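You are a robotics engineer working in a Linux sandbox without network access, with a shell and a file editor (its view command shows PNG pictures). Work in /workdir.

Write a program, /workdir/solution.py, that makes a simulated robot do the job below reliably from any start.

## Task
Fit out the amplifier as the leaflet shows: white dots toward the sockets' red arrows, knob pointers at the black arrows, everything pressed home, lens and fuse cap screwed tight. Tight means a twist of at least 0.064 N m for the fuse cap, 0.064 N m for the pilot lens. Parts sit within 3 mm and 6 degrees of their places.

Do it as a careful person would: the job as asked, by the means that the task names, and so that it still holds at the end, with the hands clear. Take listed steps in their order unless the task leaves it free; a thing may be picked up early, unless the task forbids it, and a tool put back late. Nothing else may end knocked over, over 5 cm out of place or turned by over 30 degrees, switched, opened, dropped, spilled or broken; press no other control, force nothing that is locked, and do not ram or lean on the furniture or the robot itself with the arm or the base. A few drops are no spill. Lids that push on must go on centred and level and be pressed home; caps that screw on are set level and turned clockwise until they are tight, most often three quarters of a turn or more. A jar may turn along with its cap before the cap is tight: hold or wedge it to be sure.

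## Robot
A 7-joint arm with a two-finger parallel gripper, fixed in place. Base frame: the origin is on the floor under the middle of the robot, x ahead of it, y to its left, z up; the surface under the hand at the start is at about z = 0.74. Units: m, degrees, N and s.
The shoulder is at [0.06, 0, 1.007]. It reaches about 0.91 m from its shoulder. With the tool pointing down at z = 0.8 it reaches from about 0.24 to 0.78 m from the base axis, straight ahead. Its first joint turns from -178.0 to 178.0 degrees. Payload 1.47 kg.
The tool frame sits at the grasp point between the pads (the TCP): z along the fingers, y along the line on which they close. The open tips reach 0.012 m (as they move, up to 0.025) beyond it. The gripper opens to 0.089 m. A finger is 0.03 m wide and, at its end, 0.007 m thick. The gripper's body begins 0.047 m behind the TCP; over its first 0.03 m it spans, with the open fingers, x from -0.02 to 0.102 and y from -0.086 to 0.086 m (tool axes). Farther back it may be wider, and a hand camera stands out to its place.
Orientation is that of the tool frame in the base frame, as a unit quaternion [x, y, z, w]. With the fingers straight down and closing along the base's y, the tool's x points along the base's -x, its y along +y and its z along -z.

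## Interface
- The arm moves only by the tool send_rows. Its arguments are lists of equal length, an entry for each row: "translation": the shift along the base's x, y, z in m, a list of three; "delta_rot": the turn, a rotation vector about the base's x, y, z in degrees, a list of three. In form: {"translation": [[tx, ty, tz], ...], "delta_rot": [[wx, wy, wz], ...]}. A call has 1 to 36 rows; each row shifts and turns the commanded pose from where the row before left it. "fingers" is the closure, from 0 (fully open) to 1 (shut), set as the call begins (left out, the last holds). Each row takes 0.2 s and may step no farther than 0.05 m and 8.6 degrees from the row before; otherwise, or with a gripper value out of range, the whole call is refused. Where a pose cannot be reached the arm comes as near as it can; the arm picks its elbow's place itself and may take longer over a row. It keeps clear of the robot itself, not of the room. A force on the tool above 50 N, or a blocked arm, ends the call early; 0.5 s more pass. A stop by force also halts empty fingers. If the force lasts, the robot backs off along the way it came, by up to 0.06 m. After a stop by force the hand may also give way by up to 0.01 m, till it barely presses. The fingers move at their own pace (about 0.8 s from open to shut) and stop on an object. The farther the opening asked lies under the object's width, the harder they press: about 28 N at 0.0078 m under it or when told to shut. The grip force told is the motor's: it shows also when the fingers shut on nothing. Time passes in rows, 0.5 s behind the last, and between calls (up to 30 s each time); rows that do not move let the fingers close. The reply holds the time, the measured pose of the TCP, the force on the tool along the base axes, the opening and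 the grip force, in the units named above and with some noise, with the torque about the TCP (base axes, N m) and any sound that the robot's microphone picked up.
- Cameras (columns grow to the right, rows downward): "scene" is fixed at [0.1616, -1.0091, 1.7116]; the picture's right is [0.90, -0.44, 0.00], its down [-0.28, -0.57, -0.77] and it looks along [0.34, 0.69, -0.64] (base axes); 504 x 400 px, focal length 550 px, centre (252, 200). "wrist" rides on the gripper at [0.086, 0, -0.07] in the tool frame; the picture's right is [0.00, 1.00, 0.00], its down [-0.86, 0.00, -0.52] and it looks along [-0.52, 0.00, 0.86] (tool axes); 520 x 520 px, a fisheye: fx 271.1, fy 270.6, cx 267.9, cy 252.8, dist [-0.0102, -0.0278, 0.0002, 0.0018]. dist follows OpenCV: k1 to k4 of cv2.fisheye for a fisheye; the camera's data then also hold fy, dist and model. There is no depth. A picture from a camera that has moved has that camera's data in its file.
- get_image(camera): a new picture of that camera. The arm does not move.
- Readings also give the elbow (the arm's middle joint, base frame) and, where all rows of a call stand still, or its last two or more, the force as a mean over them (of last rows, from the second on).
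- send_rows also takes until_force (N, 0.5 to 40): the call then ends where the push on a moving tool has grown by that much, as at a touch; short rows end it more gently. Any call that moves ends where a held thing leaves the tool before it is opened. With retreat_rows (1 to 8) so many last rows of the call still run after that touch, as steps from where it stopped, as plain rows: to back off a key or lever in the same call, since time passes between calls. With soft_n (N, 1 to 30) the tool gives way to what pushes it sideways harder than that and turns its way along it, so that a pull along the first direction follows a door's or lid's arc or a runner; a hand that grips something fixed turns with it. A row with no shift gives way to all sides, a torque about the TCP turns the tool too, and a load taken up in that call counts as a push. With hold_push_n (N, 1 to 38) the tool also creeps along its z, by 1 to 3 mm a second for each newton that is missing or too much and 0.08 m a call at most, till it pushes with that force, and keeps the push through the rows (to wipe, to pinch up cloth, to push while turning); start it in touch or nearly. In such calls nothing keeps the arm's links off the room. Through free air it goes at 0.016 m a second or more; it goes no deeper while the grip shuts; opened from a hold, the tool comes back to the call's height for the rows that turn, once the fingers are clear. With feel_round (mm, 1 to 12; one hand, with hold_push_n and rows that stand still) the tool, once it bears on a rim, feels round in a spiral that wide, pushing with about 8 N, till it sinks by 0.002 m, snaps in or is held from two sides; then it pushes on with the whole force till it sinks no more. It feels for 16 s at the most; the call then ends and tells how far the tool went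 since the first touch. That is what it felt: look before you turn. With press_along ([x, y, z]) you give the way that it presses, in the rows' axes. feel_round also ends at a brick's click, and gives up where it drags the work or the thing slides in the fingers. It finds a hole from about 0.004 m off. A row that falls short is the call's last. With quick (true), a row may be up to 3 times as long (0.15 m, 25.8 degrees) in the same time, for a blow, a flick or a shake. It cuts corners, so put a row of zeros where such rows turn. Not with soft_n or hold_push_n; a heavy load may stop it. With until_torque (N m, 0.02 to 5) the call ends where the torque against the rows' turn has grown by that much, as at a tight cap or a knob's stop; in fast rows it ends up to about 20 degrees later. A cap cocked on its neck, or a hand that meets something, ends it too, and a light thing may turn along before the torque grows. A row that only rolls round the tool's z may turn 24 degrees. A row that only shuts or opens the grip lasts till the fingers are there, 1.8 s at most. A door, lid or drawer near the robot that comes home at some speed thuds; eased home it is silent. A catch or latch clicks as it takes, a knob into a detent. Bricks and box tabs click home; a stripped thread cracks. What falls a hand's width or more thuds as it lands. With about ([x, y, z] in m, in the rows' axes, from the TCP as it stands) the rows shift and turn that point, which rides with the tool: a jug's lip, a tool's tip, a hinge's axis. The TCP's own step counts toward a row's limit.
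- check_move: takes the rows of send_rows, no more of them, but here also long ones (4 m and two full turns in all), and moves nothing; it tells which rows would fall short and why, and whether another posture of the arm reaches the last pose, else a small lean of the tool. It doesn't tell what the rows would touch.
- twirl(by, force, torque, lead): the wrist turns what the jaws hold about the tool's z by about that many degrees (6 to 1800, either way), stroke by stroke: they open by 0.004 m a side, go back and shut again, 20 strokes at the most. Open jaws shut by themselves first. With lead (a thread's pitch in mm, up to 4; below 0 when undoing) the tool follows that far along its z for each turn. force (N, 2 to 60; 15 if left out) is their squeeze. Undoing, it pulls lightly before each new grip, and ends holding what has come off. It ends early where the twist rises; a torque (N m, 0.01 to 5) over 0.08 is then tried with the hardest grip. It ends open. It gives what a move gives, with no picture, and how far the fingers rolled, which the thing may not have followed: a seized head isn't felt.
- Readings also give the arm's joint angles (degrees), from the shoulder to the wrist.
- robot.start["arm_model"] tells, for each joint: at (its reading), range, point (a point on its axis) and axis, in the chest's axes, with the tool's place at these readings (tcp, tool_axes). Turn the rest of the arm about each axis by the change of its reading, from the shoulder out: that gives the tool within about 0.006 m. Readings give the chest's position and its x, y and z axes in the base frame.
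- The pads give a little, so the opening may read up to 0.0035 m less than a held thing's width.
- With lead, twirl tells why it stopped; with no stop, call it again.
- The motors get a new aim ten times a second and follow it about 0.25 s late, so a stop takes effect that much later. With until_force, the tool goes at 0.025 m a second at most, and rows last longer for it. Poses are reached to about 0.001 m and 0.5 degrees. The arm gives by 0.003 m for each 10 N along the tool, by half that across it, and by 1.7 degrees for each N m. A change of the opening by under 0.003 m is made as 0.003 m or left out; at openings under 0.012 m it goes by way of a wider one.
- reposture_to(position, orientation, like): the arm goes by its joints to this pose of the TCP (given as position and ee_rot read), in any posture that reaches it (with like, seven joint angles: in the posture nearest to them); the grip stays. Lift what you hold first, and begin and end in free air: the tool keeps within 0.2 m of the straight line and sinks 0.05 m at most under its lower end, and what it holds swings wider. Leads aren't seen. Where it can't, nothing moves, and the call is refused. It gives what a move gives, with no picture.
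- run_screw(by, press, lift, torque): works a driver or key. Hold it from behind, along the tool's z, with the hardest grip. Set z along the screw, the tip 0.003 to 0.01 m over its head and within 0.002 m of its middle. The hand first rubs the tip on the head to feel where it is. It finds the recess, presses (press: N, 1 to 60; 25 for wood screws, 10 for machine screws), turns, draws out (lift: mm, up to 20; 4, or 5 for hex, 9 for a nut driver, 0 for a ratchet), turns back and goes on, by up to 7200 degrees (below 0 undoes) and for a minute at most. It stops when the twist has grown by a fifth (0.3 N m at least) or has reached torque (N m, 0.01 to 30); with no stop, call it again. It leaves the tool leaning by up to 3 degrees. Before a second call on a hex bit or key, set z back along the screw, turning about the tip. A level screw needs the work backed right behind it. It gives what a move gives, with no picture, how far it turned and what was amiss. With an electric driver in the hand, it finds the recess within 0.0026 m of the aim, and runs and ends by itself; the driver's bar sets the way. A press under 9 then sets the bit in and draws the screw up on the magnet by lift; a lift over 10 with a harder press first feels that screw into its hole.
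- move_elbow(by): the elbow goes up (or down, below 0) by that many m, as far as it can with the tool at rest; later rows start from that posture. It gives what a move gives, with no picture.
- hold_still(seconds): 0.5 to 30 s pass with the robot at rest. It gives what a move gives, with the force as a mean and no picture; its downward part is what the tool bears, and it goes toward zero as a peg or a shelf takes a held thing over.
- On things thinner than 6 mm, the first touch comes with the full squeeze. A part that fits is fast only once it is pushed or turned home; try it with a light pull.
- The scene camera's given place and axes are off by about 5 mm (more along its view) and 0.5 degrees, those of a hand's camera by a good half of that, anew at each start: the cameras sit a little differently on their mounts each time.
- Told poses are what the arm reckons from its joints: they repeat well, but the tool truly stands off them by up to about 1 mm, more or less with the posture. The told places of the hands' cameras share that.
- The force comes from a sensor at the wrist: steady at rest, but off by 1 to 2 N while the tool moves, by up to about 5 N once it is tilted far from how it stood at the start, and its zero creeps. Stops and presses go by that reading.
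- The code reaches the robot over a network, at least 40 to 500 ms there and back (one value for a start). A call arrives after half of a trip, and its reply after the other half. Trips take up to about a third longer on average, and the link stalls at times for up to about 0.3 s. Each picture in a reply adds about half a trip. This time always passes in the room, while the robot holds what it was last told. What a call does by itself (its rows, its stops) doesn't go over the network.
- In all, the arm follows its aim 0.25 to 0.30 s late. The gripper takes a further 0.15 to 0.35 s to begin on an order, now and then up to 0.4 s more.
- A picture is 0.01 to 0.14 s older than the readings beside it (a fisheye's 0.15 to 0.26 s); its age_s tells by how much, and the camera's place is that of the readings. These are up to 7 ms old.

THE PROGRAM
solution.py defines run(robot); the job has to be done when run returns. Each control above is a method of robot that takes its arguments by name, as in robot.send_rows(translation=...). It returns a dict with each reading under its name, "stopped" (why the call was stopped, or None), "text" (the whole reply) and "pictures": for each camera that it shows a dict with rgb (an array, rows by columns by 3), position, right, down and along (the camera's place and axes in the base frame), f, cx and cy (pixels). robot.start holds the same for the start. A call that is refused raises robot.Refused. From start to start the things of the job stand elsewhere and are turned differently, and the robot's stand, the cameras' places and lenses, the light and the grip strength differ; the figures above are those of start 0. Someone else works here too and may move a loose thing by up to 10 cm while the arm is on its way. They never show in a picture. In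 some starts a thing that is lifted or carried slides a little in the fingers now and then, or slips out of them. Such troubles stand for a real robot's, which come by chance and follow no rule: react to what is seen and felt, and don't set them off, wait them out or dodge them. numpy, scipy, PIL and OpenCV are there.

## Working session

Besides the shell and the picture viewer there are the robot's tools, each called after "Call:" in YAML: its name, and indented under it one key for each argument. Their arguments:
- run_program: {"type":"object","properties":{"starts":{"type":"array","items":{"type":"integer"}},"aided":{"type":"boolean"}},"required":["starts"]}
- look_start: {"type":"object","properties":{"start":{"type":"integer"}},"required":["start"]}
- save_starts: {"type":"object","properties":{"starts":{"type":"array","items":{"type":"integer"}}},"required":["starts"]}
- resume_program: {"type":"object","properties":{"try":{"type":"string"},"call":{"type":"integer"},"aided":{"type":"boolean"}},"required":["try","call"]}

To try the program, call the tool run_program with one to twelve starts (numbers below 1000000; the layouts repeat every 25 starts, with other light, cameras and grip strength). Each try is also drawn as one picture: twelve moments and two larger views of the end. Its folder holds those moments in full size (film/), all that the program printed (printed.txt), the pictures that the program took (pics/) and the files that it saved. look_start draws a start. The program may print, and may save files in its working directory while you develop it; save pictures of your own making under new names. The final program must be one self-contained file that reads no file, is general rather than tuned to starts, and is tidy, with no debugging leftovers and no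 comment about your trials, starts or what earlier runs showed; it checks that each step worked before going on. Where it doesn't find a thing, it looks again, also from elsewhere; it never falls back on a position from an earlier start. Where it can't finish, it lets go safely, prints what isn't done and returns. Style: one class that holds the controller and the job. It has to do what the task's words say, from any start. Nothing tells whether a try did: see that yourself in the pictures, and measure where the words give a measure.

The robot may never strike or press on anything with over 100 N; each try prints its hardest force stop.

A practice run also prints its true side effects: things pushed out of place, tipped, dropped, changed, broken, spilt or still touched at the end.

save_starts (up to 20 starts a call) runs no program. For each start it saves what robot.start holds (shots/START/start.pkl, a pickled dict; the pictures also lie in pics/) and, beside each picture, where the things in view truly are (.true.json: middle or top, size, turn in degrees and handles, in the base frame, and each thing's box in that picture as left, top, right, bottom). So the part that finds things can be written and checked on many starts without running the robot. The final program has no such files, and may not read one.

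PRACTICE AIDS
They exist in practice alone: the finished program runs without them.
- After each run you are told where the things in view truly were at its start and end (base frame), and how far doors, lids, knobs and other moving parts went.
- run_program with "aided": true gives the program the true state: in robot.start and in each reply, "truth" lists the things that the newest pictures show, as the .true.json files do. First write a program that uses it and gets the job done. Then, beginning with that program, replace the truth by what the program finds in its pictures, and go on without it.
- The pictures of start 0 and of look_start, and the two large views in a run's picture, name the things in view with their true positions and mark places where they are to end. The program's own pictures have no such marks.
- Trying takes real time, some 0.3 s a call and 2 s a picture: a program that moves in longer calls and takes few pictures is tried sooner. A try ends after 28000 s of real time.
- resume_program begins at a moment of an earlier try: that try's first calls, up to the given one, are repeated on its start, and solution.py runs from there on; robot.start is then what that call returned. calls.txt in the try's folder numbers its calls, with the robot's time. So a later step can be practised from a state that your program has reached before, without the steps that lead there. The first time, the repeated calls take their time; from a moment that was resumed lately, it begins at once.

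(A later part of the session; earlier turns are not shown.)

```bash
cd /workdir && cat src/00_head.py src/10_util.py src/20_kit.py src/22_parts.py src/24_holds.py
```

```text
"""Fits out the valve amplifier kit, step by step as its leaflet shows.

Lengths are in mm and angles in degrees; a pose is a 4 x 4 matrix in the robot's base frame.
The kit's own frame lies under the middle of the chassis, with x to its back and y to its left.
A part's own frame lies at its foot, with z along its axis.
"""
from types import SimpleNamespace

import cv2
import numpy as np
from scipy.optimize import least_squares
from scipy.spatial.transform import Rotation

X, Y, Z = np.eye(3)
STANDOFF = 50.0  # how far back the hand waits before it closes in on a part
WIDE_AIMS = ((-0.3, 0, 1), (0.1, 0, 1), (-0.25, 0.55, 1), (-0.25, -0.55, 1))
PROBES = [(1.7, 0), (-1.7, 0), (0, 1.4), (0, -1.4), (3.4, 0), (-3.4, 0), (1.7, 1.4), (-1.7, -1.4), (1.7, -1.4), (-1.7, 1.4),
          (5.1, 0), (-5.1, 0), (6.8, 0), (-6.8, 0)]  # where to try for a hole: along the pads and across them
TIGHT = 0.095  # the twist, in N m, to which the lens and the fuse cap are screwed
LEAD = 1.5  # how far they sink in a turn
HOP = 3.0  # the forfeit for laying a part down and taking it anew


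# ---------------------------------------------------------------------------------- geometry

def unit(v):
    v = np.asarray(v, float)
    return v / (np.linalg.norm(v, axis=-1, keepdims=True) + 1e-12)


def pose(p=(0, 0, 0), rot=np.eye(3)):
    p, rot = np.asarray(p, float), np.asarray(rot, float)
    out = np.zeros(np.broadcast_shapes(p.shape[:-1], rot.shape[:-2]) + (4, 4))
    out[..., :3, :3], out[..., :3, 3], out[..., 3, 3] = rot, p, 1
    return out


def turn(axis, degrees=1.0):
    """The pose, or poses, of a turn about an axis through the origin."""
    vector = np.asarray(axis, float) * np.asarray(degrees, float)[..., None]
    rot = Rotation.from_rotvec(vector.reshape(-1, 3), degrees=True).as_matrix()
    return pose(rot=rot.reshape(vector.shape + (3,)))


def along(p, axis, side=X):
    """The pose at p with its z along the axis and its x as near to the side as can be."""
    z = unit(axis)
    y = unit(np.cross(z, np.asarray(side) + 1e-6 * np.array([1, 2, 3])))
    return pose(p, np.stack(np.broadcast_arrays(np.cross(y, z), y, z), -1))


def apply(frame, points):
    points = np.asarray(points, float)
    if points.ndim == 1:
        return frame[..., :3, :3] @ points + frame[..., :3, 3]
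    return points @ np.swapaxes(frame[..., :3, :3], -1, -2) + frame[..., None, :3, 3]


def invert(frame):
    rot = np.swapaxes(frame[..., :3, :3], -1, -2)
    return pose(-(rot @ frame[..., :3, 3:])[..., 0], rot)


def heading(v):
    return np.degrees(np.arctan2(v[..., 1], v[..., 0]))


def level(degrees):
    a = np.radians(degrees)
    return np.stack([np.cos(a), np.sin(a), np.zeros_like(a)], -1)


def lean(v):
    return np.degrees(np.arccos(np.clip(unit(v)[..., 2], -1, 1)))


def wrap(degrees):
    return (degrees + 180) % 360 - 180


def grid(*axes):
    return [a.ravel() for a in np.meshgrid(*[np.asarray(a, float) for a in axes], indexing="ij")]


def box(x0, x1, y0, y1, z0, z1):
    """A solid is a pose and its half sizes: three for a box, radius and half length for a cylinder."""
    return pose(((x0 + x1) / 2, (y0 + y1) / 2, (z0 + z1) / 2)), np.array([x1 - x0, y1 - y0, z1 - z0]) / 2


def cylinder(x, y, radius, z0, z1):
    return pose((x, y, (z0 + z1) / 2)), np.array([radius, (z1 - z0) / 2])


def placed(frame, solids):
    return [(frame @ at, half) for at, half in solids]


def distance(points, solids, limit=30.0):
    """Signed distance of points (..., 3) from the nearest solid, up to the limit."""
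    flat = points.reshape(-1, 3).astype(np.float32)
    out = np.full(len(flat), limit, np.float32)
    low, high = flat.min(0), flat.max(0)
    for at, half in solids:
        reach = np.abs(at[:3, :3]) @ (half if len(half) == 3 else half[[0, 0, 1]]) + limit
        a, b = at[:3, 3] - reach, at[:3, 3] + reach
        if (a > high).any() or (b < low).any():
            continue
        near = np.flatnonzero((flat[:, 2] < b[2]) & (flat[:, 0] > a[0]) & (flat[:, 0] < b[0])
                              & (flat[:, 1] > a[1]) & (flat[:, 1] < b[1]))
        local = ((flat[near] - at[:3, 3]) @ at[:3, :3]).T
        if len(half) == 2:
            local = np.stack([np.hypot(local[0], local[1]), local[2]])
        over = np.abs(local) - half[:, None]
        gap = np.sqrt((np.maximum(over, 0) ** 2).sum(0)) + np.minimum(over.max(0), 0)
        out[near] = np.minimum(out[near], gap)
    return out.reshape(points.shape[:-1])


def clearance(frames, balls, solids, limit=20.0):
    """The least gap between the solids and balls (x, y, z, radius) that ride on each of the frames."""
    gaps = distance(apply(frames, balls[:, :3]), solids, limit + balls[:, 3].max()) - balls[:, 3]
    return np.minimum(gaps.min(-1), limit)


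# ---------------------------------------------------------------------------------- the arm

LINKS = np.array([[0, 0, 0], [0, 0, 293], [52.5, 0, 0], [-77.5, 0, 342.5], [0, 0, 0], [-76, 0, 97], [0, 0, 149.8]])
JOINT_LOW = np.array([-170, -110, -170, 29, -168, -90, -168])
JOINT_HIGH = np.array([170, 112, 170, 175, 168, 160, 168])
HALF_TURN = turn(Z, 180)


def forward(shoulder, joints):
    """The tool's pose and the places of the seven joints."""
    frame, places = pose(shoulder), []
    for i, link in enumerate(LINKS):
        frame = frame @ turn(Y if i % 2 else Z, joints[..., i])
        places.append(frame[..., :3, 3])
        frame = frame @ pose(link)
    return frame @ HALF_TURN, np.stack(places, -2)


def arm_plane(shoulder, tools, roll):
    """For given angles of the last joint: the first, second and fourth joint and the wrist's axis."""
    c, s = np.cos(roll)[..., None], np.sin(roll)[..., None]
    x, y, z, p = (tools[..., :3, i] for i in range(4))
    wrist = p - shoulder - (LINKS[5, 2] + LINKS[6, 2]) * z - LINKS[5, 0] * (s * y - c * x)
    upper, fore = 1j * LINKS[2, 0] + LINKS[1, 2], 1j * LINKS[3, 0] + LINKS[3, 2]
    goal = 1j * np.hypot(wrist[..., 0], wrist[..., 1]) + wrist[..., 2]
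    bend = (abs(goal) ** 2 - abs(upper) ** 2 - abs(fore) ** 2) / (2 * abs(upper) * abs(fore))
    elbow = np.arccos(np.clip(bend, -1, 1)) + np.angle(upper / fore)
    pitch = np.angle(goal / (upper + fore * np.exp(1j * elbow)))
    swing = np.arctan2(wrist[..., 1], wrist[..., 0])
    axis = -s * x - c * y
    ahead = axis[..., 0] * np.cos(swing) + axis[..., 1] * np.sin(swing)
    return swing, pitch, elbow, axis, ahead * np.sin(pitch + elbow) + axis[..., 2] * np.cos(pitch + elbow)


def inverse(shoulder, tools):
    """All postures with the elbow up that reach the tool poses, and the pose that each belongs to."""
    rolls = np.radians(np.linspace(JOINT_LOW[6], JOINT_HIGH[6], 29))
    skew = arm_plane(shoulder, tools[:, None], rolls)[4]
    which, step = np.nonzero(skew[:, :-1] * skew[:, 1:] <= 0)
    tools, low, high, sign = tools[which], rolls[step], rolls[step + 1], np.sign(skew[which, step])
    for _ in range(12):
        roll = (low + high) / 2
        swing, pitch, elbow, axis, skew = arm_plane(shoulder, tools, roll)
        low, high = np.where(skew * sign > 0, roll, low), np.where(skew * sign > 0, high, roll)
    fore = (turn(Z, np.degrees(swing)) @ turn(Y, np.degrees(pitch + elbow)))[:, :3, :3]
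    axis, z = np.einsum("nij,ni->nj", fore, axis), np.einsum("nij,ni->nj", fore, tools[:, :3, 2])
    twist = np.arctan2(-axis[:, 0], axis[:, 1])
    nod = np.arctan2(z[:, 0] * np.cos(twist) + z[:, 1] * np.sin(twist), z[:, 2])
    joints = np.degrees(np.stack([swing, pitch, 0 * swing, elbow, twist, nod, roll], -1))
    good = ((joints > JOINT_LOW) & (joints < JOINT_HIGH)).all(1) & (np.abs(joints[:, 5]) > 14)
    return joints[good], which[good]


def arm_balls(places):
    """Centres and radii of balls that cover the arm from its elbow to its flange."""
    fore = [places[..., 3, :] + t * (places[..., 5, :] - places[..., 3, :]) for t in np.linspace(0, 1, 6)]
    wrist = [places[..., 5, :] + t * (places[..., 6, :] - places[..., 5, :]) for t in (0.3, 0.6)]
    return np.stack(fore + wrist, -2), np.array([85, 90, 85, 80, 80, 80, 75, 60])


def fingertips(opening):
    """How far the tips reach beyond the grasp point."""
    return np.sqrt(55 ** 2 - (opening / 2 - 9) ** 2) - 30.3


def hand_balls(opening):
    """Balls (x, y, z, radius) in the tool frame that cover the fingers, the gripper and the camera."""
    inner, tip = opening / 2, fingertips(opening)
    crank = np.arcsin((inner - 9) / 55) + 0.42
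    finger = [(x, inner + 3.5, tip - back, 3.5) for x in (-12, -4, 4, 12) for back in (3, 10)]
    finger += [(x, inner + 3.5, tip - back, 3.5) for x in (-12, 12) for back in (17, 24, 32)]
    finger += [(x, inner + 7.5, tip - back, 6.5) for x in (-3, 3) for back in (15, 25, 35)]
    finger += [(x, inner + 10, tip - 44, 8) for x in (-8, 8)] + [(0, inner + 18, tip - 49, 10), (0, inner + 26, tip - 59, 10)]
    finger += [(0, 35 + length * np.sin(crank), length * np.cos(crank) - 90.7, 9.5) for length in (22, 36, 50)]
    body = [(x, y, -56, 11) for x in (-14, 14) for y in (-39, -20, 0, 20, 39)]
    body += [(0, y, z, r) for y in (-28, 0, 28) for z, r in ((-74, 27), (-97, 30))]
    body += [(0, y, -122, 36) for y in (-12, 12)] + [(0, 0, -150, 43), (0, 0, -178, 56), (0, -44, -158, 12)]
    body += [(x, y, z, 11) for x, z in ((-33, -88), (-46, -88), (-46, -106)) for y in (-8, 8)]
    body += [(90, 0, -80, 22), (68, 0, -105, 12), (52, 0, -120, 12)]
    return np.array(finger + [(x, -y, z, r) for x, y, z, r in finger] + body)


# ---------------------------------------------------------------------------------- pictures

def project(view, points):
    """Pixel columns and rows of points in a view."""
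    local = (points - view.pose[:3, 3]) @ view.pose[:3, :3]
    x, y, z = local[..., 0], local[..., 1], local[..., 2]
    if view.dist is None:
        scale = 1 / np.maximum(z, 1e-3)
    else:
        r = np.hypot(x, y) + 1e-9
        t = np.minimum(np.arctan2(r, z), 1.6)
        k, t2 = view.dist, t * t
        scale = t * (1 + t2 * (k[0] + t2 * (k[1] + t2 * (k[2] + t2 * k[3])))) / r
    return np.stack([view.fx * x * scale + view.cx, view.fy * y * scale + view.cy], -1)


def sample(image, pixels):
    """An image's values at pixels (..., 2); zero outside of it."""
    count = pixels.size // 2
    flat = np.zeros((-(-count // 1024) * 1024, 2), np.float32)
    flat[:count] = pixels.reshape(-1, 2)
    values = cv2.remap(image, flat.reshape(-1, 1024, 2), None, cv2.INTER_LINEAR)
    return values.reshape(len(flat), -1)[:count].reshape(pixels.shape[:-1] + image.shape[2:])


def plan_view(frame, half_x, half_y, step):
    """A raster of points in a frame's x-y plane, with rows along x and columns along y."""
    x, y = np.meshgrid(np.arange(-half_x, half_x + 1e-6, step), np.arange(-half_y, half_y + 1e-6, step), indexing="ij")
    return apply(frame, np.stack([x, y, 0 * x], -1))


def pixel_rays(view, step):
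    """The directions in which every step-th pixel of a view looks."""
    rows, columns = np.mgrid[:view.rgb.shape[0]:step, :view.rgb.shape[1]:step] + (step - 1) / 2
    x, y = (columns - view.cx) / view.fx, (rows - view.cy) / view.fy
    r = np.hypot(x, y) + 1e-9
    t = np.arctan(r) if view.dist is None else r
    for _ in range(0 if view.dist is None else 5):
        t = r / (1 + np.polyval([*view.dist[::-1], 0], t * t))
    return np.stack([x / r * np.sin(t), y / r * np.sin(t), np.cos(t)], -1) @ view.pose[:3, :3].T


def cast(origin, rays, solids):
    """How far each ray goes till it meets a solid, and which one that is."""
    flat = rays.reshape(-1, 3).astype(np.float32)
    depth, which = np.full(len(flat), 5000, np.float32), np.full(len(flat), -1)
    for index, (at, half) in enumerate(solids):
        offset, size = at[:3, 3] - origin, np.linalg.norm(half)
        span = np.linalg.norm(offset)
        near = np.flatnonzero(flat @ offset >= (np.sqrt(span ** 2 - size ** 2) if span > size else -span))
        o, d = -offset @ at[:3, :3], flat[near] @ at[:3, :3] + 1e-9
        faces = 3 if len(half) == 3 else 1
        walls = [(side * half[-faces:] - o[-faces:]) / d[:, -faces:] for side in (-1, 1)]
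        enter, leave = np.minimum(*walls).max(1), np.maximum(*walls).min(1)
        if len(half) == 2:
            a, b = (d[:, :2] ** 2).sum(1), d[:, :2] @ o[:2]
            root = np.sqrt(np.maximum(b * b - a * (o[:2] @ o[:2] - half[0] ** 2), 0))
            enter, leave = np.maximum(enter, (-b - root) / a), np.minimum(leave, (root - b) / a)
        hit = (enter < leave) & (enter > 0) & (enter < depth[near])
        depth[near[hit]], which[near[hit]] = enter[hit], index
    return depth.reshape(rays.shape[:-1]), which.reshape(rays.shape[:-1])


# ---------------------------------------------------------------------------------- the kit

TABLE, BOARD, PLATE, SOCKET_TOP = 740.0, 748.0, 804.0, 818.6
PANEL = (-90.05, -44.2, -153.0, 153.0)
SOCKETS = [(62, -32), (62, 32), (-8, 125), (-8, 62), (-8, -46), (-8, -100)]
BUSHES = [(-8, -11), (-8, -135)]
SHAFTS = [(-64, 120), (-64, 65), (-64, 10)]
LAMP, HOLDER = (-64, -55), (-64, -118)
RINGS = [(60, 225), (60, 300), (135, 225), (-10, -225), (60, -225), (135, -225)]
POSTS = [(13, -305), (137, -305)]
FUSE_STAND = (-75, -210)
STANDS = {"guard": pose((75, -305, BOARD)), "fuse": pose((*FUSE_STAND, BOARD + 1))}
VALVE_FOOT = 805.5

GROUND = [box(-1500, 1500, -1500, 1500, 600, TABLE), box(-110, 190, -350, 350, 700, BOARD)]
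HOLDERS = ([cylinder(x, y, 14.5, BOARD, 762) for x, y in RINGS] + [cylinder(x, y, 7.5, BOARD, 774) for x, y in POSTS]
           + [cylinder(*FUSE_STAND, 7.5, BOARD, 760)])
CHASSIS = [box(-95, 95, -160, 160, BOARD, PLATE),
           box(50, 76, 75, 147, PLATE, 871), box(50, 76, -147, -75, PLATE, 871),
           box(37, 89, 83, 139, PLATE, 863), box(37, 89, -139, -83, PLATE, 863)]
FITTINGS = ([cylinder(x, y, 17.3, PLATE, SOCKET_TOP) for x, y in SOCKETS]
            + [cylinder(x, y, 7.5, PLATE, 817) for x, y in BUSHES] + [cylinder(x, y, 3.2, PLATE, 821) for x, y in SHAFTS]
            + [cylinder(*LAMP, 6.5, PLATE, 819), cylinder(*HOLDER, 6.5, PLATE, 824)])
LEAFLET = [(pose((321, -267, 867)) @ turn(Y, 35.8), np.array([10, 229, 165])), box(300, 412, -496, -38, TABLE, 850)]
SHIRT = [cylinder(320, 130, 92, TABLE, 812), cylinder(245, 160, 44, TABLE, 775), cylinder(320, 55, 46, TABLE, 790)]
SURROUNDINGS = LEAFLET + SHIRT + [box(-115, 85, 518, 950, TABLE, 1005), box(110, 360, 570, 950, TABLE, 830)]
LABEL = box(-108, -93, 238, 344, BOARD, BOARD + 0.3)
LEADS = box(105, 420, 392, 640, TABLE, TABLE + 4)
TABLE_TOP = (-365, 425, -605, 900)


# Colours as seen against a neutral table: mean and spread of log brightness, log red/green and log blue/green.
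COLOURS = {
    "table": [(0.00, 0.00, 0.00, 0.08, 0.014, 0.016), (-0.25, 0.005, -0.015, 0.20, 0.018, 0.022)],
    "board": [(-0.58, 0.18, -0.15, 0.13, 0.02, 0.025), (-0.95, 0.19, -0.16, 0.27, 0.028, 0.038)],
    "plate": [(-0.66, -0.10, 0.12, 0.30, 0.03, 0.03), (-1.45, 0.04, -0.02, 0.25, 0.06, 0.06)],
    "gold": [(0.07, 0.06, -0.15, 0.20, 0.025, 0.04), (0.25, 0.01, -0.07, 0.10, 0.025, 0.06)],
    "white": [(0.12, 0.01, 0.01, 0.14, 0.02, 0.025), (-0.40, 0.04, -0.02, 0.35, 0.035, 0.04)],
    "red": [(-0.90, 1.20, 0.01, 0.22, 0.25, 0.06), (-0.50, 0.72, 0.02, 0.22, 0.24, 0.05)],
    "wine": [(-1.67, 1.30, 0.12, 0.30, 0.35, 0.08), (-1.40, 0.35, 0.03, 0.45, 0.20, 0.07)],
    "rust": [(-1.00, 0.49, -0.37, 0.27, 0.07, 0.08), (-0.67, 0.34, -0.18, 0.23, 0.07, 0.07)],
    "blue": [(-0.82, -0.34, 0.36, 0.55, 0.14, 0.09), (-0.93, -0.59, 0.51, 0.35, 0.10, 0.06)],
    "black": [(-1.10, 0.02, 0.015, 0.33, 0.028, 0.032), (-1.50, 0.08, -0.045, 0.33, 0.045, 0.05)],
    "grey": [(-0.68, 0.01, 0.02, 0.30, 0.025, 0.03), (-1.08, 0.08, -0.05, 0.27, 0.045, 0.045)],
    "metal": [(0.00, 0.00, 0.03, 0.28, 0.02, 0.028), (-0.48, 0.05, -0.02, 0.20, 0.045, 0.045)],
    "chrome": [(-0.22, 0.01, 0.01, 0.28, 0.03, 0.03), (-0.80, 0.15, -0.09, 0.28, 0.06, 0.08)],
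    "cream": [(0.12, 0.04, -0.07, 0.10, 0.015, 0.025), (-0.20, 0.06, -0.10, 0.22, 0.022, 0.03)],
}
MATERIALS = ["red", "rust", "blue", "wine", "black", "grey", "metal", "chrome", "cream", "white", "any"]


def round_kind(name, count, key, bands, outline):
    """A part that is round about its axis.

    A band (z0, r0, z1, r1, material) is a strip of its coloured surface, listed from the foot's middle outward
    and up; the outline's corners (z, r) give its silhouette and, as cylinders, the room that it takes.
    """
    height, radius = outline[-1][0], max(r for _, r in outline)
    pitch, spots, edges = max(radius / 3.6, 2), [], []
    for z0, r0, z1, r1, material in bands:
        length = np.hypot(z1 - z0, r1 - r0)
        rows = max(1, round(length / pitch))
        for t in (np.arange(rows) + 0.5) / rows:
            z, r = z0 + t * (z1 - z0), r0 + t * (r1 - r0)
            count_round = 2 * max(2, round(np.pi * r / pitch))
            for out in level((np.arange(count_round) + 0.5) * 360 / count_round):
                normal = ((z1 - z0) * out - (r1 - r0) * Z) / length
                if out[0] > 0 or r0 != r1:
                    area = 2 * np.pi * r * length / rows / count_round
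                    spots.append((*(r * out + z * Z), *normal, area, MATERIALS.index(material)))
    for (z0, r0), (z1, r1) in zip(outline, outline[1:]):
        length = np.hypot(z1 - z0, r1 - r0)
        if z1 - z0 > 0.9 * length > 0 and r0 > 0.7 * radius:
            rows = max(1, round(length / 6))
            edges += [(0, side * (r0 + t * (r1 - r0)), z0 + t * (z1 - z0), 0, side * (r1 - r0) / length, 1,
                       1, 0, 0, 1, 0, 0, length / rows) for t in (np.arange(rows) + 0.5) / rows for side in (-1, 1)]
    for z0, r0, z1, r1, _ in bands:
        if r0 == r1 > 0.7 * radius:
            edges += [(*(r0 * out + z * Z), *np.cross(Z, out), *out, 0, 0, end, np.pi * r0 / 8)
                      for z, end in ((z0, -1), (z1, 1)) for out in level(np.arange(11.0, 360, 22.5))]
    solids = [cylinder(0, 0, max(r0, r1), z0, z1) for (z0, r0), (z1, r1) in zip(outline, outline[1:]) if z1 > z0]
    stations = [(z0 + t * (z1 - z0), r0 + t * (r1 - r0)) for (z0, r0), (z1, r1) in zip(outline, outline[1:])
                if z1 > z0 for t in np.linspace(0, 1, 2 + int((z1 - z0) / 14))]
    skin = np.array([r * out + z * Z for z, r in stations for out in level(np.arange(0.0, 360, 45))])
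    return SimpleNamespace(name=name, count=count, key=key, round=True, keyed=outline[0][1] < radius / 2, standing=None,
                           height=height, radius=radius, show=min(1.3 * radius, 28), least=0.4, dot=22,
                           spots=np.array(spots), edges=np.array(edges), solids=solids, skin=skin)


def valve_kind(name, count, colour, base, glass, anode):
    (shoulder, radius), (top, crown) = glass[-2:]
    bands = [(4, 9, base[0] - 1, 9, "any"), (base[0], 10, base[0], 15.3, colour), (base[0], 15.3, base[1], 15.3, colour),
             (anode[0], 6, anode[1], 6, "grey"), (shoulder, radius - 1, top - 2, crown + 1, "grey"), (top - 2, crown + 1, top, 0, "grey")]
    return round_kind(name, count, colour, bands, [(0, 4), (3, 4), (3, 10), (base[0], 10), (base[0], 15.3), (base[1], 15.3)] + glass)


def collar(kind, bands):
    """The well coloured bands round a valve's white dot, as a kind of their own."""
    kind.collar = round_kind(kind.name, 0, kind.key, bands, [(z, r) for z0, r, z1, _, _ in bands for z in (z0, z1)])


def standing_shield():
    """A standing shield's side mirrors the table; its lid with the dark hole is what shows."""
    kind = round_kind("shield", 0, "black", [(0, 19.5, 77, 19.5, "any"), (78, 19, 78, 7.5, "metal"), (78, 5, 78, 0, "black")],
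                      [(0, 19.5), (78, 19.5)])
    kind.spots = kind.spots[kind.spots[:, 5] > 0.5]
    kind.spots[:, 6] *= np.where(kind.spots[:, 7] == MATERIALS.index("black"), 8, 0.4)
    hole = [(*(5.8 * out + 78 * Z), *np.cross(Z, out), *Z, *Z, 8) for out in level(np.arange(0.0, 360, 22.5))]
    kind.edges, kind.show = np.vstack([kind.edges[kind.edges[:, 2] > 40], hole]), 78
    return kind


def guard_kind():
    def rod(a, b, width, material="black"):
        length = np.linalg.norm(np.subtract(b, a))
        rows = round(length / 9)
        return [(*(a + t * np.subtract(b, a)), 0, 0, 0, width * length / rows, MATERIALS.index(material))
                for t in (np.arange(rows) + 0.5) / rows]

    spots, edges = [], []
    for side in (-1, 1):
        for dx, dy in ((2.6, 0), (-2.6, 0), (0, 2.6), (0, -2.6)):
            spots += rod((62 * side + dx, dy, 0), (62 * side + dx, dy, 99), 4)
        spots += rod((-52, 21 * side, 52), (52, 21 * side, 52), 4) + rod((-67, 21 * side, 100), (67, 21 * side, 100), 4)
        for x in range(-50, 51, 10):
            spots += rod((x, 21 * side, 54), (x, 21 * side, 99), 1.5)
        edges += [(x, 22 * side, 101, 1, 0, 0, 0, 0, 1, 0, side, 0, 8) for x in range(-64, 65, 8)]
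        edges += [(68 * side, y, 101, 0, 1, 0, 0, 0, 1, side, 0, 0, 6) for y in range(-18, 19, 6)]
    spots += [(x, y, 101, 0, 0, 1, 100, MATERIALS.index("grey")) for x in range(-63, 64, 9) for y in (-17, -6, 6, 17)]
    solids = [cylinder(x, 0, 4, 0, 99) for x in (-62, 62)] + [box(-68, 68, -22, 22, 98, 101), box(-52, 52, -22, 22, 50, 99)]
    skin = [(x, 0, z) for x in (-62, 62) for z in range(0, 99, 11)] + [
        (x, y, z) for y in (-22, 22) for z, end in ((50, 52), (67, 52), (84, 52), (101, 68)) for x in np.linspace(-end, end, 9)]
    return SimpleNamespace(name="guard", count=1, key="black", round=False, keyed=False, standing=None,
                           height=101, radius=70, show=28, least=0.4,
                           spots=np.array(spots), edges=np.array(edges), solids=solids, skin=np.array(skin, float))


GUARD = guard_kind()
RECTIFIER = valve_kind("rectifier", 1, "rust", (12, 32), [(32, 15), (50, 18.5), (82, 18.5), (88, 17.5), (99, 8)], (40, 81))
PREAMP = valve_kind("preamp valve", 2, "red", (13, 33.5), [(33.5, 14), (60, 14), (70, 7)], (41, 52))
POWER = valve_kind("power valve", 2, "black", (13, 33.5), [(33.5, 14.8), (80, 14.6), (90, 7)], (41, 73))
CAPACITOR = round_kind("capacitor", 1, "blue", [
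    (4, 9, 12, 9, "any"), (13, 10, 13, 15.3, "black"), (13, 15.3, 24.5, 15.3, "black"), (24.5, 16.4, 80, 16.4, "blue"),
    (80, 16.4, 80, 13, "blue"), (80, 13, 80, 0, "metal")],
    [(0, 4), (3, 4), (3, 10), (13, 10), (13, 15.3), (24.5, 15.3), (24.5, 16.4), (80, 16.4)])
SHIELD = round_kind("shield", 2, "metal", [
    (0, 0, 0, 18, "grey"), (0, 19.5, 77, 19.5, "metal"), (78, 19, 78, 5, "metal"), (78, 4, 78, 0, "black")], [(0, 19.5), (78, 19.5)])
KNOB = round_kind("knob", 3, "cream", [
    (0, 0, 0, 11.6, "cream"), (0, 11.6, 17, 11.6, "cream"), (17, 11.6, 17, 0, "cream")], [(0, 11.6), (17, 11.6)])
CAP = round_kind("fuse cap", 1, "black", [
    (0, 0, 0, 10.4, "black"), (0, 10.4, 23, 10.4, "black"), (24, 10.4, 24, 5.5, "black"), (24, 5, 24, 0, "white")],
    [(0, 10.4), (24, 10.4)])
LENS = round_kind("lens", 1, "red", [
    (0, 0, 0, 7, "wine"), (0, 7.5, 0, 10.4, "metal"), (0, 10.4, 12, 10.4, "chrome"), (12, 10.4, 12, 8.6, "metal"),
    (12, 8.6, 17, 6, "red"), (17, 6, 19, 0, "red")], [(0, 10.4), (12, 10.4), (12, 8.6), (17, 6), (19, 2)])
FUSE = round_kind("fuse", 1, "metal", [
    (0, 3, 6, 3, "chrome"), (6, 2.8, 26, 2.8, "any"), (26, 3, 32, 3, "chrome"), (32, 3, 32, 0, "metal")], [(0, 3), (32, 3)])
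SHIELD.standing, SHIELD.least, KNOB.least, CAPACITOR.dot = standing_shield(), 0.3, 0.3, 19
collar(RECTIFIER, [(13, 15.3, 31, 15.3, "rust")])
collar(PREAMP, [(14, 15.3, 32.5, 15.3, "red")])
collar(POWER, [(14, 15.3, 32.5, 15.3, "black")])
collar(CAPACITOR, [(14, 15.3, 24.5, 15.3, "black"), (24.5, 16.4, 50, 16.4, "blue")])
KINDS = [GUARD, CAPACITOR, PREAMP, RECTIFIER, SHIELD, KNOB, POWER, CAP, LENS, FUSE]



def middle(kind, at):
    return apply(at, kind.height / 2 * Z)


def find_holds(kind, width, frame, marks, enough, anchors, pitches):
    """Tool poses in a part's frame that close the fingers along a frame's y, their widths and their forfeits.

    The marks in that frame's x-z plane are where the pads can bear; so many of them are enough for a firm hold.
    """
    pads = [(0, 8), (0, 14), (7, 7), (10, 5)] + [(-7, 7), (-10, 5), (0, 5)] * (kind.height < 30) + [(0, 2), (13, 1.5)] * (width < 10)
    anchor, pitch, flip, pad = grid(range(len(anchors)), pitches, (0, 180), range(len(pads)))
    corner = np.where(np.sin(np.radians(2 * pitch + 1)) * (90 - flip) > 0, 1, -1)
    side, depth = np.array(pads)[pad.astype(int)].T
    tip = fingertips(width)
    tools = (pose(np.array(anchors)[anchor.astype(int)]) @ turn(Y, 180 + pitch) @ turn(Z, flip)
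             @ pose(np.stack([-corner * side, 0 * side, depth - tip], -1)))
    x, _, z = np.moveaxis(apply(invert(tools), marks), -1, 0)
    bearing = np.clip(np.min([15 - np.abs(x), tip - z - width / 25, z - tip + 36], 0) / min(4, width / 4), 0, 1)
    firm = bearing.sum(1) / enough
    tools = frame @ tools
    lever = np.linalg.norm(apply(tools, (0, 0, tip - 10)) - 0.55 * kind.height * Z, axis=1)
    forfeits = (4 * np.maximum(1 - firm, 0) + lever / 70 + np.abs(side) / 25
                + 2 * np.maximum(-clearance(tools, hand_balls(width), kind.solids) - 0.8, 0))
    keep = (firm > 0.55) & (clearance(tools, hand_balls(kind.opening), kind.solids) > 1) & (
        (side == 0) | (pitch % 90 > 0) | ((pitch == 0) & (kind in (CAP, LENS))))
    return tools[keep], np.full(keep.sum(), width), forfeits[keep]


def resting(kind, turns):
    """The poses in which a part, turned so, rests on a floor with its middle over the origin."""
    poses = turns @ pose(-kind.height / 2 * Z)
    return pose(-apply(poses, kind.skin)[..., 2].min(-1)[..., None] * Z) @ poses


def set_handling(kind, width, barrel, anchors, tilt):
    """Adds to a round kind the ways to hold it by its barrel and the poses in which it lies."""
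    marks = np.arange(*barrel, 1.0)[:, None] * Z
    kind.opening, kind.anchors = width + (8 if width > 10 else 12), anchors
    kind.holds, kind.widths, kind.forfeits = find_holds(
        kind, width, np.eye(4), marks, min(19, 0.65 * len(marks)), np.outer(anchors, Z), np.arange(0, 181, 15))
    kind.rolls = turn(Z, np.arange(0, 360, 15))
    kind.rests = resting(kind, turn(Z, np.arange(0, 360, 30)) @ turn(Y, -tilt))


def set_guard_handling(kind):
    """The guard is held across its barred sides, or between its top and its lower rails."""
    kind.opening = 60
    x, z = grid(np.arange(-50, 51, 5), np.arange(52, 101, 4))
    sides = find_holds(kind, 44, np.eye(4), np.stack([x, 0 * x, z], -1), 20,
                       [(x, 0, z) for x in (-40, -20, 0, 20, 40) for z in (76, 88)], np.arange(-120, 121, 15))
    x, z = grid(np.arange(-51, 52), (-21, 21))
    rails = find_holds(kind, 51, pose((0, 0, 75.5)) @ turn(X, 90), np.stack([x, 0 * x, z], -1), 19,
                       [(x, 0, z) for x in (-30, -15, 0, 15, 30) for z in (-18, 18)], np.arange(0, 360, 15))
    kind.holds, kind.widths, kind.forfeits = (np.concatenate(pair) for pair in zip(sides, rails))
    kind.rolls = turn(Z, np.array([0, 180]))
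    kind.rests = resting(kind, (turn(Z, np.arange(0, 360, 30))[:, None] @ np.array([turn(X, 90), turn(Y, 90)])).reshape(-1, 4, 4))


set_handling(RECTIFIER, 37, (50, 85), (62, 72), 86)
set_handling(CAPACITOR, 32.8, (25, 80), (38, 52, 66), 90)
set_handling(PREAMP, 28, (34, 61), (40, 50), 93)
set_handling(POWER, 29.6, (14, 81), (30, 52, 68), 91)
set_handling(SHIELD, 39, (0, 78), (20, 42, 64), 90)
set_handling(KNOB, 23.2, (0, 17), (10.5, 13), 90)
set_handling(CAP, 20.8, (0, 24), (12, 17), 90)
set_handling(LENS, 20.8, (0, 12), (6, 9.8), 90)
set_handling(FUSE, 6, (14, 32), (27,), 90)
set_guard_handling(GUARD)
```

```bash
cd /workdir && cat src/30_control.py src/40_camera.py
```

```text
class AmplifierJob:
    """The controller and the job."""

    def __init__(self, robot):
        self.robot = robot
        self.reading = robot.start
        self.shoulder = 1000 * np.array(robot.start["chest position"]) + [60, 0, 0]
        self.aim = self.tool()
        self.opening = 1000 * robot.start["grip_width"]
        self.mount = invert(self.tool()) @ self.camera_pose(robot.start["pictures"]["wrist"])
        self.eye = np.eye(4)
        self.bench = self.amp = None
        self.parts = [SimpleNamespace(kind=kind, at=None, last=None, fitted=False, nudges=[], forfeits=kind.forfeits.copy())
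                      for kind in KINDS for _ in range(kind.count)]
        self.bare = np.zeros((0, 3))
        self.white = np.full(3, 180.0)
        self.held = self.in_hand = self.held_width = self.hop = None
        self.heard = set()
        self.load = np.zeros((0, 4))

    # ------------------------------------------------------------------------------ readings and moves

    def tool(self):
        return pose(1000 * np.array(self.reading["position"]), Rotation.from_quat(self.reading["ee_rot"]).as_matrix())

    def joints(self):
        return np.array(self.reading["joint angles"], float)

    def width(self):
        return 1000 * self.reading["grip_width"]

    def note(self, reading):
        """Keeps a reply and the sounds in it; tells whether its call was stopped on the way."""
        self.reading = reading
        for line in reading["text"].splitlines():
            if line.startswith("heard"):
                self.heard.update(sound for sound in ("snap", "pop") if sound in line)
        return bool(reading["stopped"])

    def rest(self, seconds=0.5):
        self.note(self.robot.hold_still(seconds=seconds))
        return np.array(self.reading["force"])

    def move(self, goal, step=20.0, still=0, **options):
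        """Goes straight to the goal; tells whether the call was stopped on the way."""
        shift = (goal - self.aim)[:3, 3]
        rotation = Rotation.from_matrix(goal[:3, :3] @ self.aim[:3, :3].T).as_rotvec(degrees=True)
        count = int(np.clip(np.ceil(max(np.linalg.norm(shift) / step, np.linalg.norm(rotation) / 6)), 1, 36 - still))
        shares = np.minimum(np.arange(1, count + still + 1) / count, 1)
        return self.follow(pose(self.aim[:3, 3] + np.outer(shares, shift), turn(rotation, shares)[:, :3, :3] @ self.aim[:3, :3]), **options)

    def follow(self, path, **options):
        """Goes through a list of poses, one to a row, in whole tenths of a mm and of a degree; tells whether it was stopped."""
        shifts, turns, aim = [], [], self.aim
        for goal in path:
            shifts.append(np.round((goal - aim)[:3, 3], 1))
            turns.append(np.round(Rotation.from_matrix(goal[:3, :3] @ aim[:3, :3].T).as_rotvec(degrees=True), 1))
            aim = pose(aim[:3, 3] + shifts[-1], turn(turns[-1])[:3, :3] @ aim[:3, :3])
        stopped = self.note(self.robot.send_rows(
            translation=np.round(np.array(shifts) / 1000, 4).tolist(), delta_rot=np.array(turns).tolist(), **options))
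        self.aim = self.tool() if stopped or "hold_push_n" in options else aim
        return stopped

    def shift(self, by, **options):
        return self.move(pose(by) @ self.aim, **options)

    def grip(self, opening):
        opening = float(np.clip(opening, 0, 89))
        self.move(self.aim, fingers=1 - opening / 89)
        self.opening = max(opening, min(self.width(), 89))

    # ------------------------------------------------------------------------------ planning

    def part_solids(self, *without):
        return [solid for part in self.parts if part.at is not None and not any(part is other for other in without)
                for solid in placed(part.at, part.kind.solids)]

    def solids(self, *without):
        """Everything that the arm could hit."""
        fixed = placed(self.bench, GROUND + HOLDERS + SURROUNDINGS) + placed(self.amp, CHASSIS + FITTINGS)
        return fixed + self.part_solids(*without)

    def arm_gap(self, joints, solids, limit=20.0):
        centres, radii = arm_balls(forward(self.shoulder, joints)[1])
        return np.minimum((distance(centres, solids, limit + radii.max()) - radii).min(-1), limit)

    def postures(self, tools, solids):
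        """For each tool pose the handiest posture that keeps the arm clear, and how unhandy it is."""
        joints, which = inverse(self.shoulder, tools)
        best, effort = np.zeros((len(tools), 7)), np.full(len(tools), np.inf)
        if len(joints):
            slack = np.minimum(joints - JOINT_LOW, JOINT_HIGH - joints)
            cost = (np.abs(joints - self.joints()).max(1) / 300 + (joints[:, 4] / 100) ** 2 + (joints[:, 5] < 0)
                    + np.maximum(1 - slack / 15, 0).sum(1) + np.maximum(1 - np.abs(joints[:, 5]) / 35, 0) * 2)
            cost[self.arm_gap(joints, solids) < 3] = np.inf
            order = np.argsort(-cost)
            best[which[order]], effort[which[order]] = joints[order], cost[order]
        return best, effort

    def path_gap(self, start, end, solids):
        steps = np.linspace(start, end, int(np.abs(end - start).max() / 1.5) + 3)
        balls = np.vstack([hand_balls(self.opening), self.load])
        return np.minimum(clearance(forward(self.shoulder, steps)[0], balls, solids), self.arm_gap(steps, solids))

    def exits(self, joints):
        """Ways up from a posture, by the upper arm or first with the tool alone: a forfeit and the postures on the way."""
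        tool, rise = forward(self.shoulder, joints)[0], np.eye(7)[1]
        ways = [(0, [])] + [(lift, [joints - lift * rise]) for lift in (5, 10, 16, 24, 36)]
        for other in inverse(self.shoulder, np.array([pose(70 * Z) @ tool, tool @ pose(-70 * Z)]))[0]:
            if np.abs(other - joints).max() < 35:
                ways += [(20, [other])] + [(25 + lift, [other, other - lift * rise]) for lift in (10, 24)]
        return ways

    def route(self, goal, solids):
        """Postures that lead to the goal clear of the solids, low ones before high ones."""
        start, best, arrivals = self.joints(), (-np.inf, None), self.exits(goal)
        needed = min(12.0, *(self.path_gap(end, end, solids)[0] - 0.5 for end in (start, goal)))
        ways = [(max(a, b) + 0.3 * (a + b), up + down[::-1] + [goal]) for a, up in self.exits(start) for b, down in arrivals]
        for _, stops in sorted(ways, key=lambda way: way[0]):
            gaps = np.concatenate([self.path_gap(a, b, solids) for a, b in zip([start] + stops, stops)])
            wanted = np.minimum(19.0, needed + np.minimum(np.arange(len(gaps)), np.arange(len(gaps))[::-1]))
            margin = (gaps - wanted).min()
            if margin >= 0:
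                return stops
            if margin > best[0] and gaps.min() > min(needed, 2.0):
                best = margin, stops
        if best[1] is None:
            raise RuntimeError("no clear way for the arm")
        return best[1]

    def swing(self, goal, depth=0):
        """One move by the joints, in halves where it would stray from the straight line."""
        start = self.joints()
        path = forward(self.shoulder, np.linspace(start, goal, 15))[0]
        points = path[:, :3, 3]
        direct = (np.linalg.norm(points - np.linspace(points[0], points[-1], 15), axis=1).max() < 120
                  and points[:, 2].min() > points[[0, -1], 2].min() - 30)
        if direct or depth > 2:
            try:
                stopped = self.note(self.robot.reposture_to(
                    position=(points[-1] / 1000).tolist(), like=goal.tolist(),
                    orientation=Rotation.from_matrix(path[-1, :3, :3]).as_quat().tolist()))
            except self.robot.Refused as refusal:
                if depth > 2:
                    raise RuntimeError(f"the arm refused a move: {refusal}")
            else:
                self.aim = self.tool() if stopped else path[-1]
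                if stopped:
                    raise RuntimeError(f"a move was stopped: {self.reading['stopped']}")
                return
        self.swing((start + goal) / 2, depth + 1)
        self.swing(goal, depth + 1)

    def travel(self, goal, solids):
        for stop in self.route(goal, solids):
            self.swing(stop)

    # ------------------------------------------------------------------------------ cameras

    @staticmethod
    def camera_pose(picture):
        axes = Rotation.from_matrix(np.transpose([picture["right"], picture["down"], picture["along"]]))
        return pose(1000 * np.array(picture["position"]), axes.as_matrix())

    def make_view(self, picture):
        """A picture with its camera's data, and a mask of the pixels that show the room."""
        rgb = np.asarray(picture["rgb"], np.float32)
        told, on_hand = self.camera_pose(picture), picture.get("model") == "fisheye"
        view = SimpleNamespace(rgb=rgb, told=told, pose=told @ self.eye if on_hand else told, fx=picture["f"],
                               fy=picture.get("fy", picture["f"]), cx=picture["cx"], cy=picture["cy"],
                               dist=picture["dist"] if on_hand else None, tool=self.tool())
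        mask = np.ones(rgb.shape[:2], np.uint8)
        if on_hand:
            dark = cv2.blur(rgb.max(2), (3, 3)) < 6
            labels = cv2.connectedComponents(dark.astype(np.uint8))[1]
            corners = np.isin(labels, labels[[0, 0, -1, -1], [0, -1, 0, -1]]) & dark
            mask[cv2.dilate(corners.astype(np.uint8), np.ones((9, 9))) > 0] = 0
            for side in (-1, 1):
                inner = np.vstack([grid((-16, 16), (0, 8), (0, -20)), grid((-16, 16), (0, 13), (-21, -40))]).T
                for corner in (inner[:, :3], inner[:, 3:], np.transpose(grid((-18, 18), (0, 45), (-40, -90)))):
                    edge = (corner + [0, self.width() / 2 - 1, fingertips(self.width()) + 1]) * [1, side, 1]
                    hull = cv2.convexHull(project(view, apply(view.tool, edge)).astype(np.int32))
                    cv2.fillConvexPoly(mask, hull, 0)
            mask[int(project(view, apply(view.tool, (20, 0, -45)))[1]) - 4:] = 0
        view.mask = mask.astype(np.float32)
        return view

    def snap(self, camera="wrist"):
        self.rest()
        return self.make_view(self.robot.get_image(camera=camera)["pictures"][camera])

    def look(self, target, reach, solids, sight=-Z, apart_from=(), spin=None, aims=((-0.3, 0, 1),)):
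        """Takes a picture of the target from about that far and along about that line of sight.

        The aims are the directions from the camera, in the tool's axes, in which the target may lie.
        """
        choices = grid(np.arange(0, 360, 30), (0, 15, 30, 45), (1, 1.25, 1.6), np.arange(0, 360, 30), range(len(aims)))
        azimuth, slant, extra, roll, aim = (choice[(choices[1] > 0) | (choices[0] == 0)] for choice in choices)
        lines = (along((0, 0, 0), sight) @ turn(Z, azimuth) @ turn(Y, slant))[:, :3, 2]
        eyes = target - (reach * extra)[:, None] * lines
        tools = along(eyes, lines, level(roll)) @ invert(along(self.mount[:3, 3], np.array(aims)[aim.astype(int)]))
        joints, cost = self.postures(tools, solids)
        cost += slant / 12 + (extra - 1) * 5 + np.maximum(lean(-tools[:, :3, 2]) - 45, 0) / 15 + 0.3 * (aim > 0)
        cost += np.where(clearance(tools, np.vstack([hand_balls(self.opening), self.load]), solids) < 15, np.inf, 0)
        rays = np.linspace(eyes, target - 45 * lines, 14, axis=1)
        cost += 0.4 * np.maximum(15 - distance(rays, solids).min(1), 0)
        for view in apart_from:
            apart = np.degrees(np.arccos(np.clip(lines @ unit(target - view.pose[:3, 3]), -1, 1)))
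            cost += np.maximum(32 - apart, 0) / 4
        if spin is not None:
            cost += np.abs(wrap(joints[:, 6] - spin)) / 20
        best = np.argmin(cost)
        if not np.isfinite(cost[best]):
            raise RuntimeError("no place for the camera")
        self.travel(joints[best], solids)
        return self.snap()

    # ------------------------------------------------------------------------------ finding the kit

    @staticmethod
    def match_chassis(view, centre, radius, yaws, step):
        """The best fit of the chassis's top to a view near a place: its score and pose."""
        x, y = plan_view(np.eye(4), 96, 160, step)[..., :2].transpose(2, 0, 1)
        model = np.tile(np.float32([75, 90, 110]), x.shape + (1,))
        model[(x > PANEL[0]) & (x < PANEL[1]) & (np.abs(y) < PANEL[3])] = 215, 200, 155
        model[(x > 37) & (x < 89) & (np.abs(np.abs(y) - 111) < 35)] = 40, 40, 42
        for sx, sy in SOCKETS:
            model[np.hypot(x - sx, y - sy) < 17] = 190, 185, 172
        model, best = cv2.GaussianBlur(model, (0, 0), 1.0), (-1.0, None)
        for yaw in yaws:
            frame = pose((centre[0], centre[1], 0)) @ turn(Z, yaw)
            pixels = project(view, plan_view(frame @ pose((0, 0, PLATE + 5)), 96 + radius, 160 + radius, step))
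            plan = cv2.GaussianBlur(sample(view.rgb, pixels), (0, 0), 0.8)
            seen = cv2.matchTemplate(sample(view.mask, pixels), np.ones(x.shape, np.float32), cv2.TM_CCORR) / x.size
            score = np.where(seen > 0.6, cv2.matchTemplate(plan, model, cv2.TM_CCOEFF_NORMED), 0)
            i, j = np.unravel_index(np.argmax(score), score.shape)
            if score[i, j] > best[0]:
                best = score[i, j], frame @ pose((i * step - radius, j * step - radius, 0))
        return best

    def chassis_edges(self, view, amp, reach):
        """Rim points of the gold panel and the empty sockets, their outward normals and where the view shows them."""
        x0, x1, y0, y1 = PANEL
        rim = [(x, y, PLATE - 0.3, side, 0, 0) for x, side in ((x0, -1), (x1, 1)) for y in np.linspace(y0 + 6, y1 - 6, 40)]
        rim += [(x, y, PLATE - 0.3, 0, side, 0) for y, side in ((y0, -1), (y1, 1)) for x in np.linspace(x0 + 5, x1 - 5, 12)]
        rim += [(*((x, y, SOCKET_TOP) + 16.35 * out), *out) for x, y in SOCKETS for out in level(np.arange(-150.0, 151, 15))]
        rim = np.array(rim)
        points, eye = apply(amp, rim[:, :3]), view.pose[:3, 3]
        pixels = project(view, points)
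        tangent = unit(project(view, points + np.cross(Z, rim[:, 3:]) @ amp[:3, :3].T) - pixels)
        normal = tangent[:, ::-1] * [-1, 1]
        offsets = np.arange(-reach - 1, reach + 1.01, 0.25)
        line = pixels[:, None] + offsets[:, None] * normal[:, None]
        profile = sum(sample(view.rgb[..., :2].sum(2), line + k * tangent[:, None]) for k in (-1, 0, 1)) / 6
        fall = cv2.GaussianBlur(profile[:, :-8] - profile[:, 8:], (9, 1), 2.0)
        peak = np.clip(fall.argmax(1), 1, fall.shape[1] - 2)
        a, b, c = (fall[np.arange(len(fall)), peak + k] for k in (-1, 0, 1))
        found = offsets[peak + 4] + 0.125 * (a - c) / np.minimum(a - 2 * b + c, -1e-6)
        blockers = placed(amp, CHASSIS[1:] + FITTINGS[6:]) + self.part_solids()
        rays = points[:, None] + np.arange(3, 150, 6)[:, None] * unit(eye - points)[:, None]
        good = ((b > 12) & (b >= a) & (b >= c) & (sample(view.mask, line).min(1) > 0.99)
                & (distance(rays, blockers).min(1) > 2) & (lean(eye - points) < 60))
        return rim[good, :3], normal[good], (pixels + found[:, None] * normal)[good]

    def register(self, views, amp, calibrate=False, height_known=True):
        """Fits the chassis's pose, and if asked the hand camera's mount, to edges in the views."""
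        def unpack(v):
            return amp @ pose(v[:3] * [1, 1, not height_known]) @ turn(Z, v[3]), pose(v[5:8]) @ turn(v[8:]) if calibrate else self.eye

        def misfit(v):
            frame, eye = unpack(v)
            out = []
            for view, (rim, normal, pixels) in zip(views, edges):
                view.pose = view.told @ eye
                out.append(((project(view, apply(frame, rim)) - pixels) * normal).sum(1) + v[4])
            return np.concatenate(out + [v * stiffness])

        stiffness = np.array([0.01, 0.01, 1, 0.01, 1] + [0.3, 0.3, 0.3, 1, 1, 1] * calibrate)
        v = np.zeros(len(stiffness))
        for reach in (10, 6, 3, 2) if calibrate else (6, 3, 2):
            frame, eye = unpack(v)
            for view in views:
                view.pose = view.told @ eye
            edges = [self.chassis_edges(view, frame, reach) for view in views]
            v = least_squares(misfit, v, loss="cauchy", f_scale=reach / 5).x
        errors = np.abs(misfit(v)[:-len(v)])
        self.dbg = errors, v
        if (errors < 1).sum() < max(30, 0.6 * len(errors)):
            raise RuntimeError("the chassis isn't seen well")
        return unpack(v)

    def find_kit(self):
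        """Finds the chassis in the room, then measures it and the hand camera's mount from close by."""
        views = [self.make_view(picture) for picture in self.robot.start["pictures"].values()]
        for attempt in range(4):
            score, frame = max((self.match_chassis(view, (450, 0), 600, np.arange(0, 360, 5), 6) for view in views),
                               key=lambda match: match[0])
            self.bench = self.amp = frame
            try:
                if score > 0.6:
                    return self.measure_kit()
            except RuntimeError:
                pass
            slab = [box(-1500, 1500, -1500, 1500, 600, 1010)]
            views = [self.look(500 * level(50.0 * (attempt - 1)) + TABLE * Z, 420, slab), self.snap("scene")]
        raise RuntimeError("the amplifier wasn't found")

    def measure_kit(self):
        solids = self.solids() + placed(self.bench, [box(-500, 500, -600, 600, 600, 865)])
        views = [self.look(apply(self.amp, (0, 0, PLATE)), 260, solids)]
        score, frame = self.match_chassis(views[0], self.amp[:2, 3], 48, heading(self.amp[:, 0]) + np.arange(-6, 7), 2)
        if score < 0.7:
            raise RuntimeError("the chassis isn't where it seemed to be")
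        self.bench = self.amp = frame
        for y, sight, spin in ((60, (0.4, 0, -1), 140), (-60, (0.4, 0, -1), -140), (-60, (0, 0.4, -1), -70), (60, (0, -0.4, -1), 70)):
            views.append(self.look(apply(frame, (-20, y, PLATE)), 190, solids, frame[:3, :3] @ sight, spin=spin))
        self.bench = self.amp = frame = self.register(views, frame, calibrate=True, height_known=False)[0]
        height = self.press(apply(frame, (15, 15, PLATE)))
        if abs(height) > 5:
            raise RuntimeError("the chassis isn't as high as it seemed to be")
        self.amp, self.eye = self.register(views, pose(height * Z) @ frame, calibrate=True)
        self.bench = self.amp
        for part in self.parts:
            part.at = self.stand(part.kind)
```

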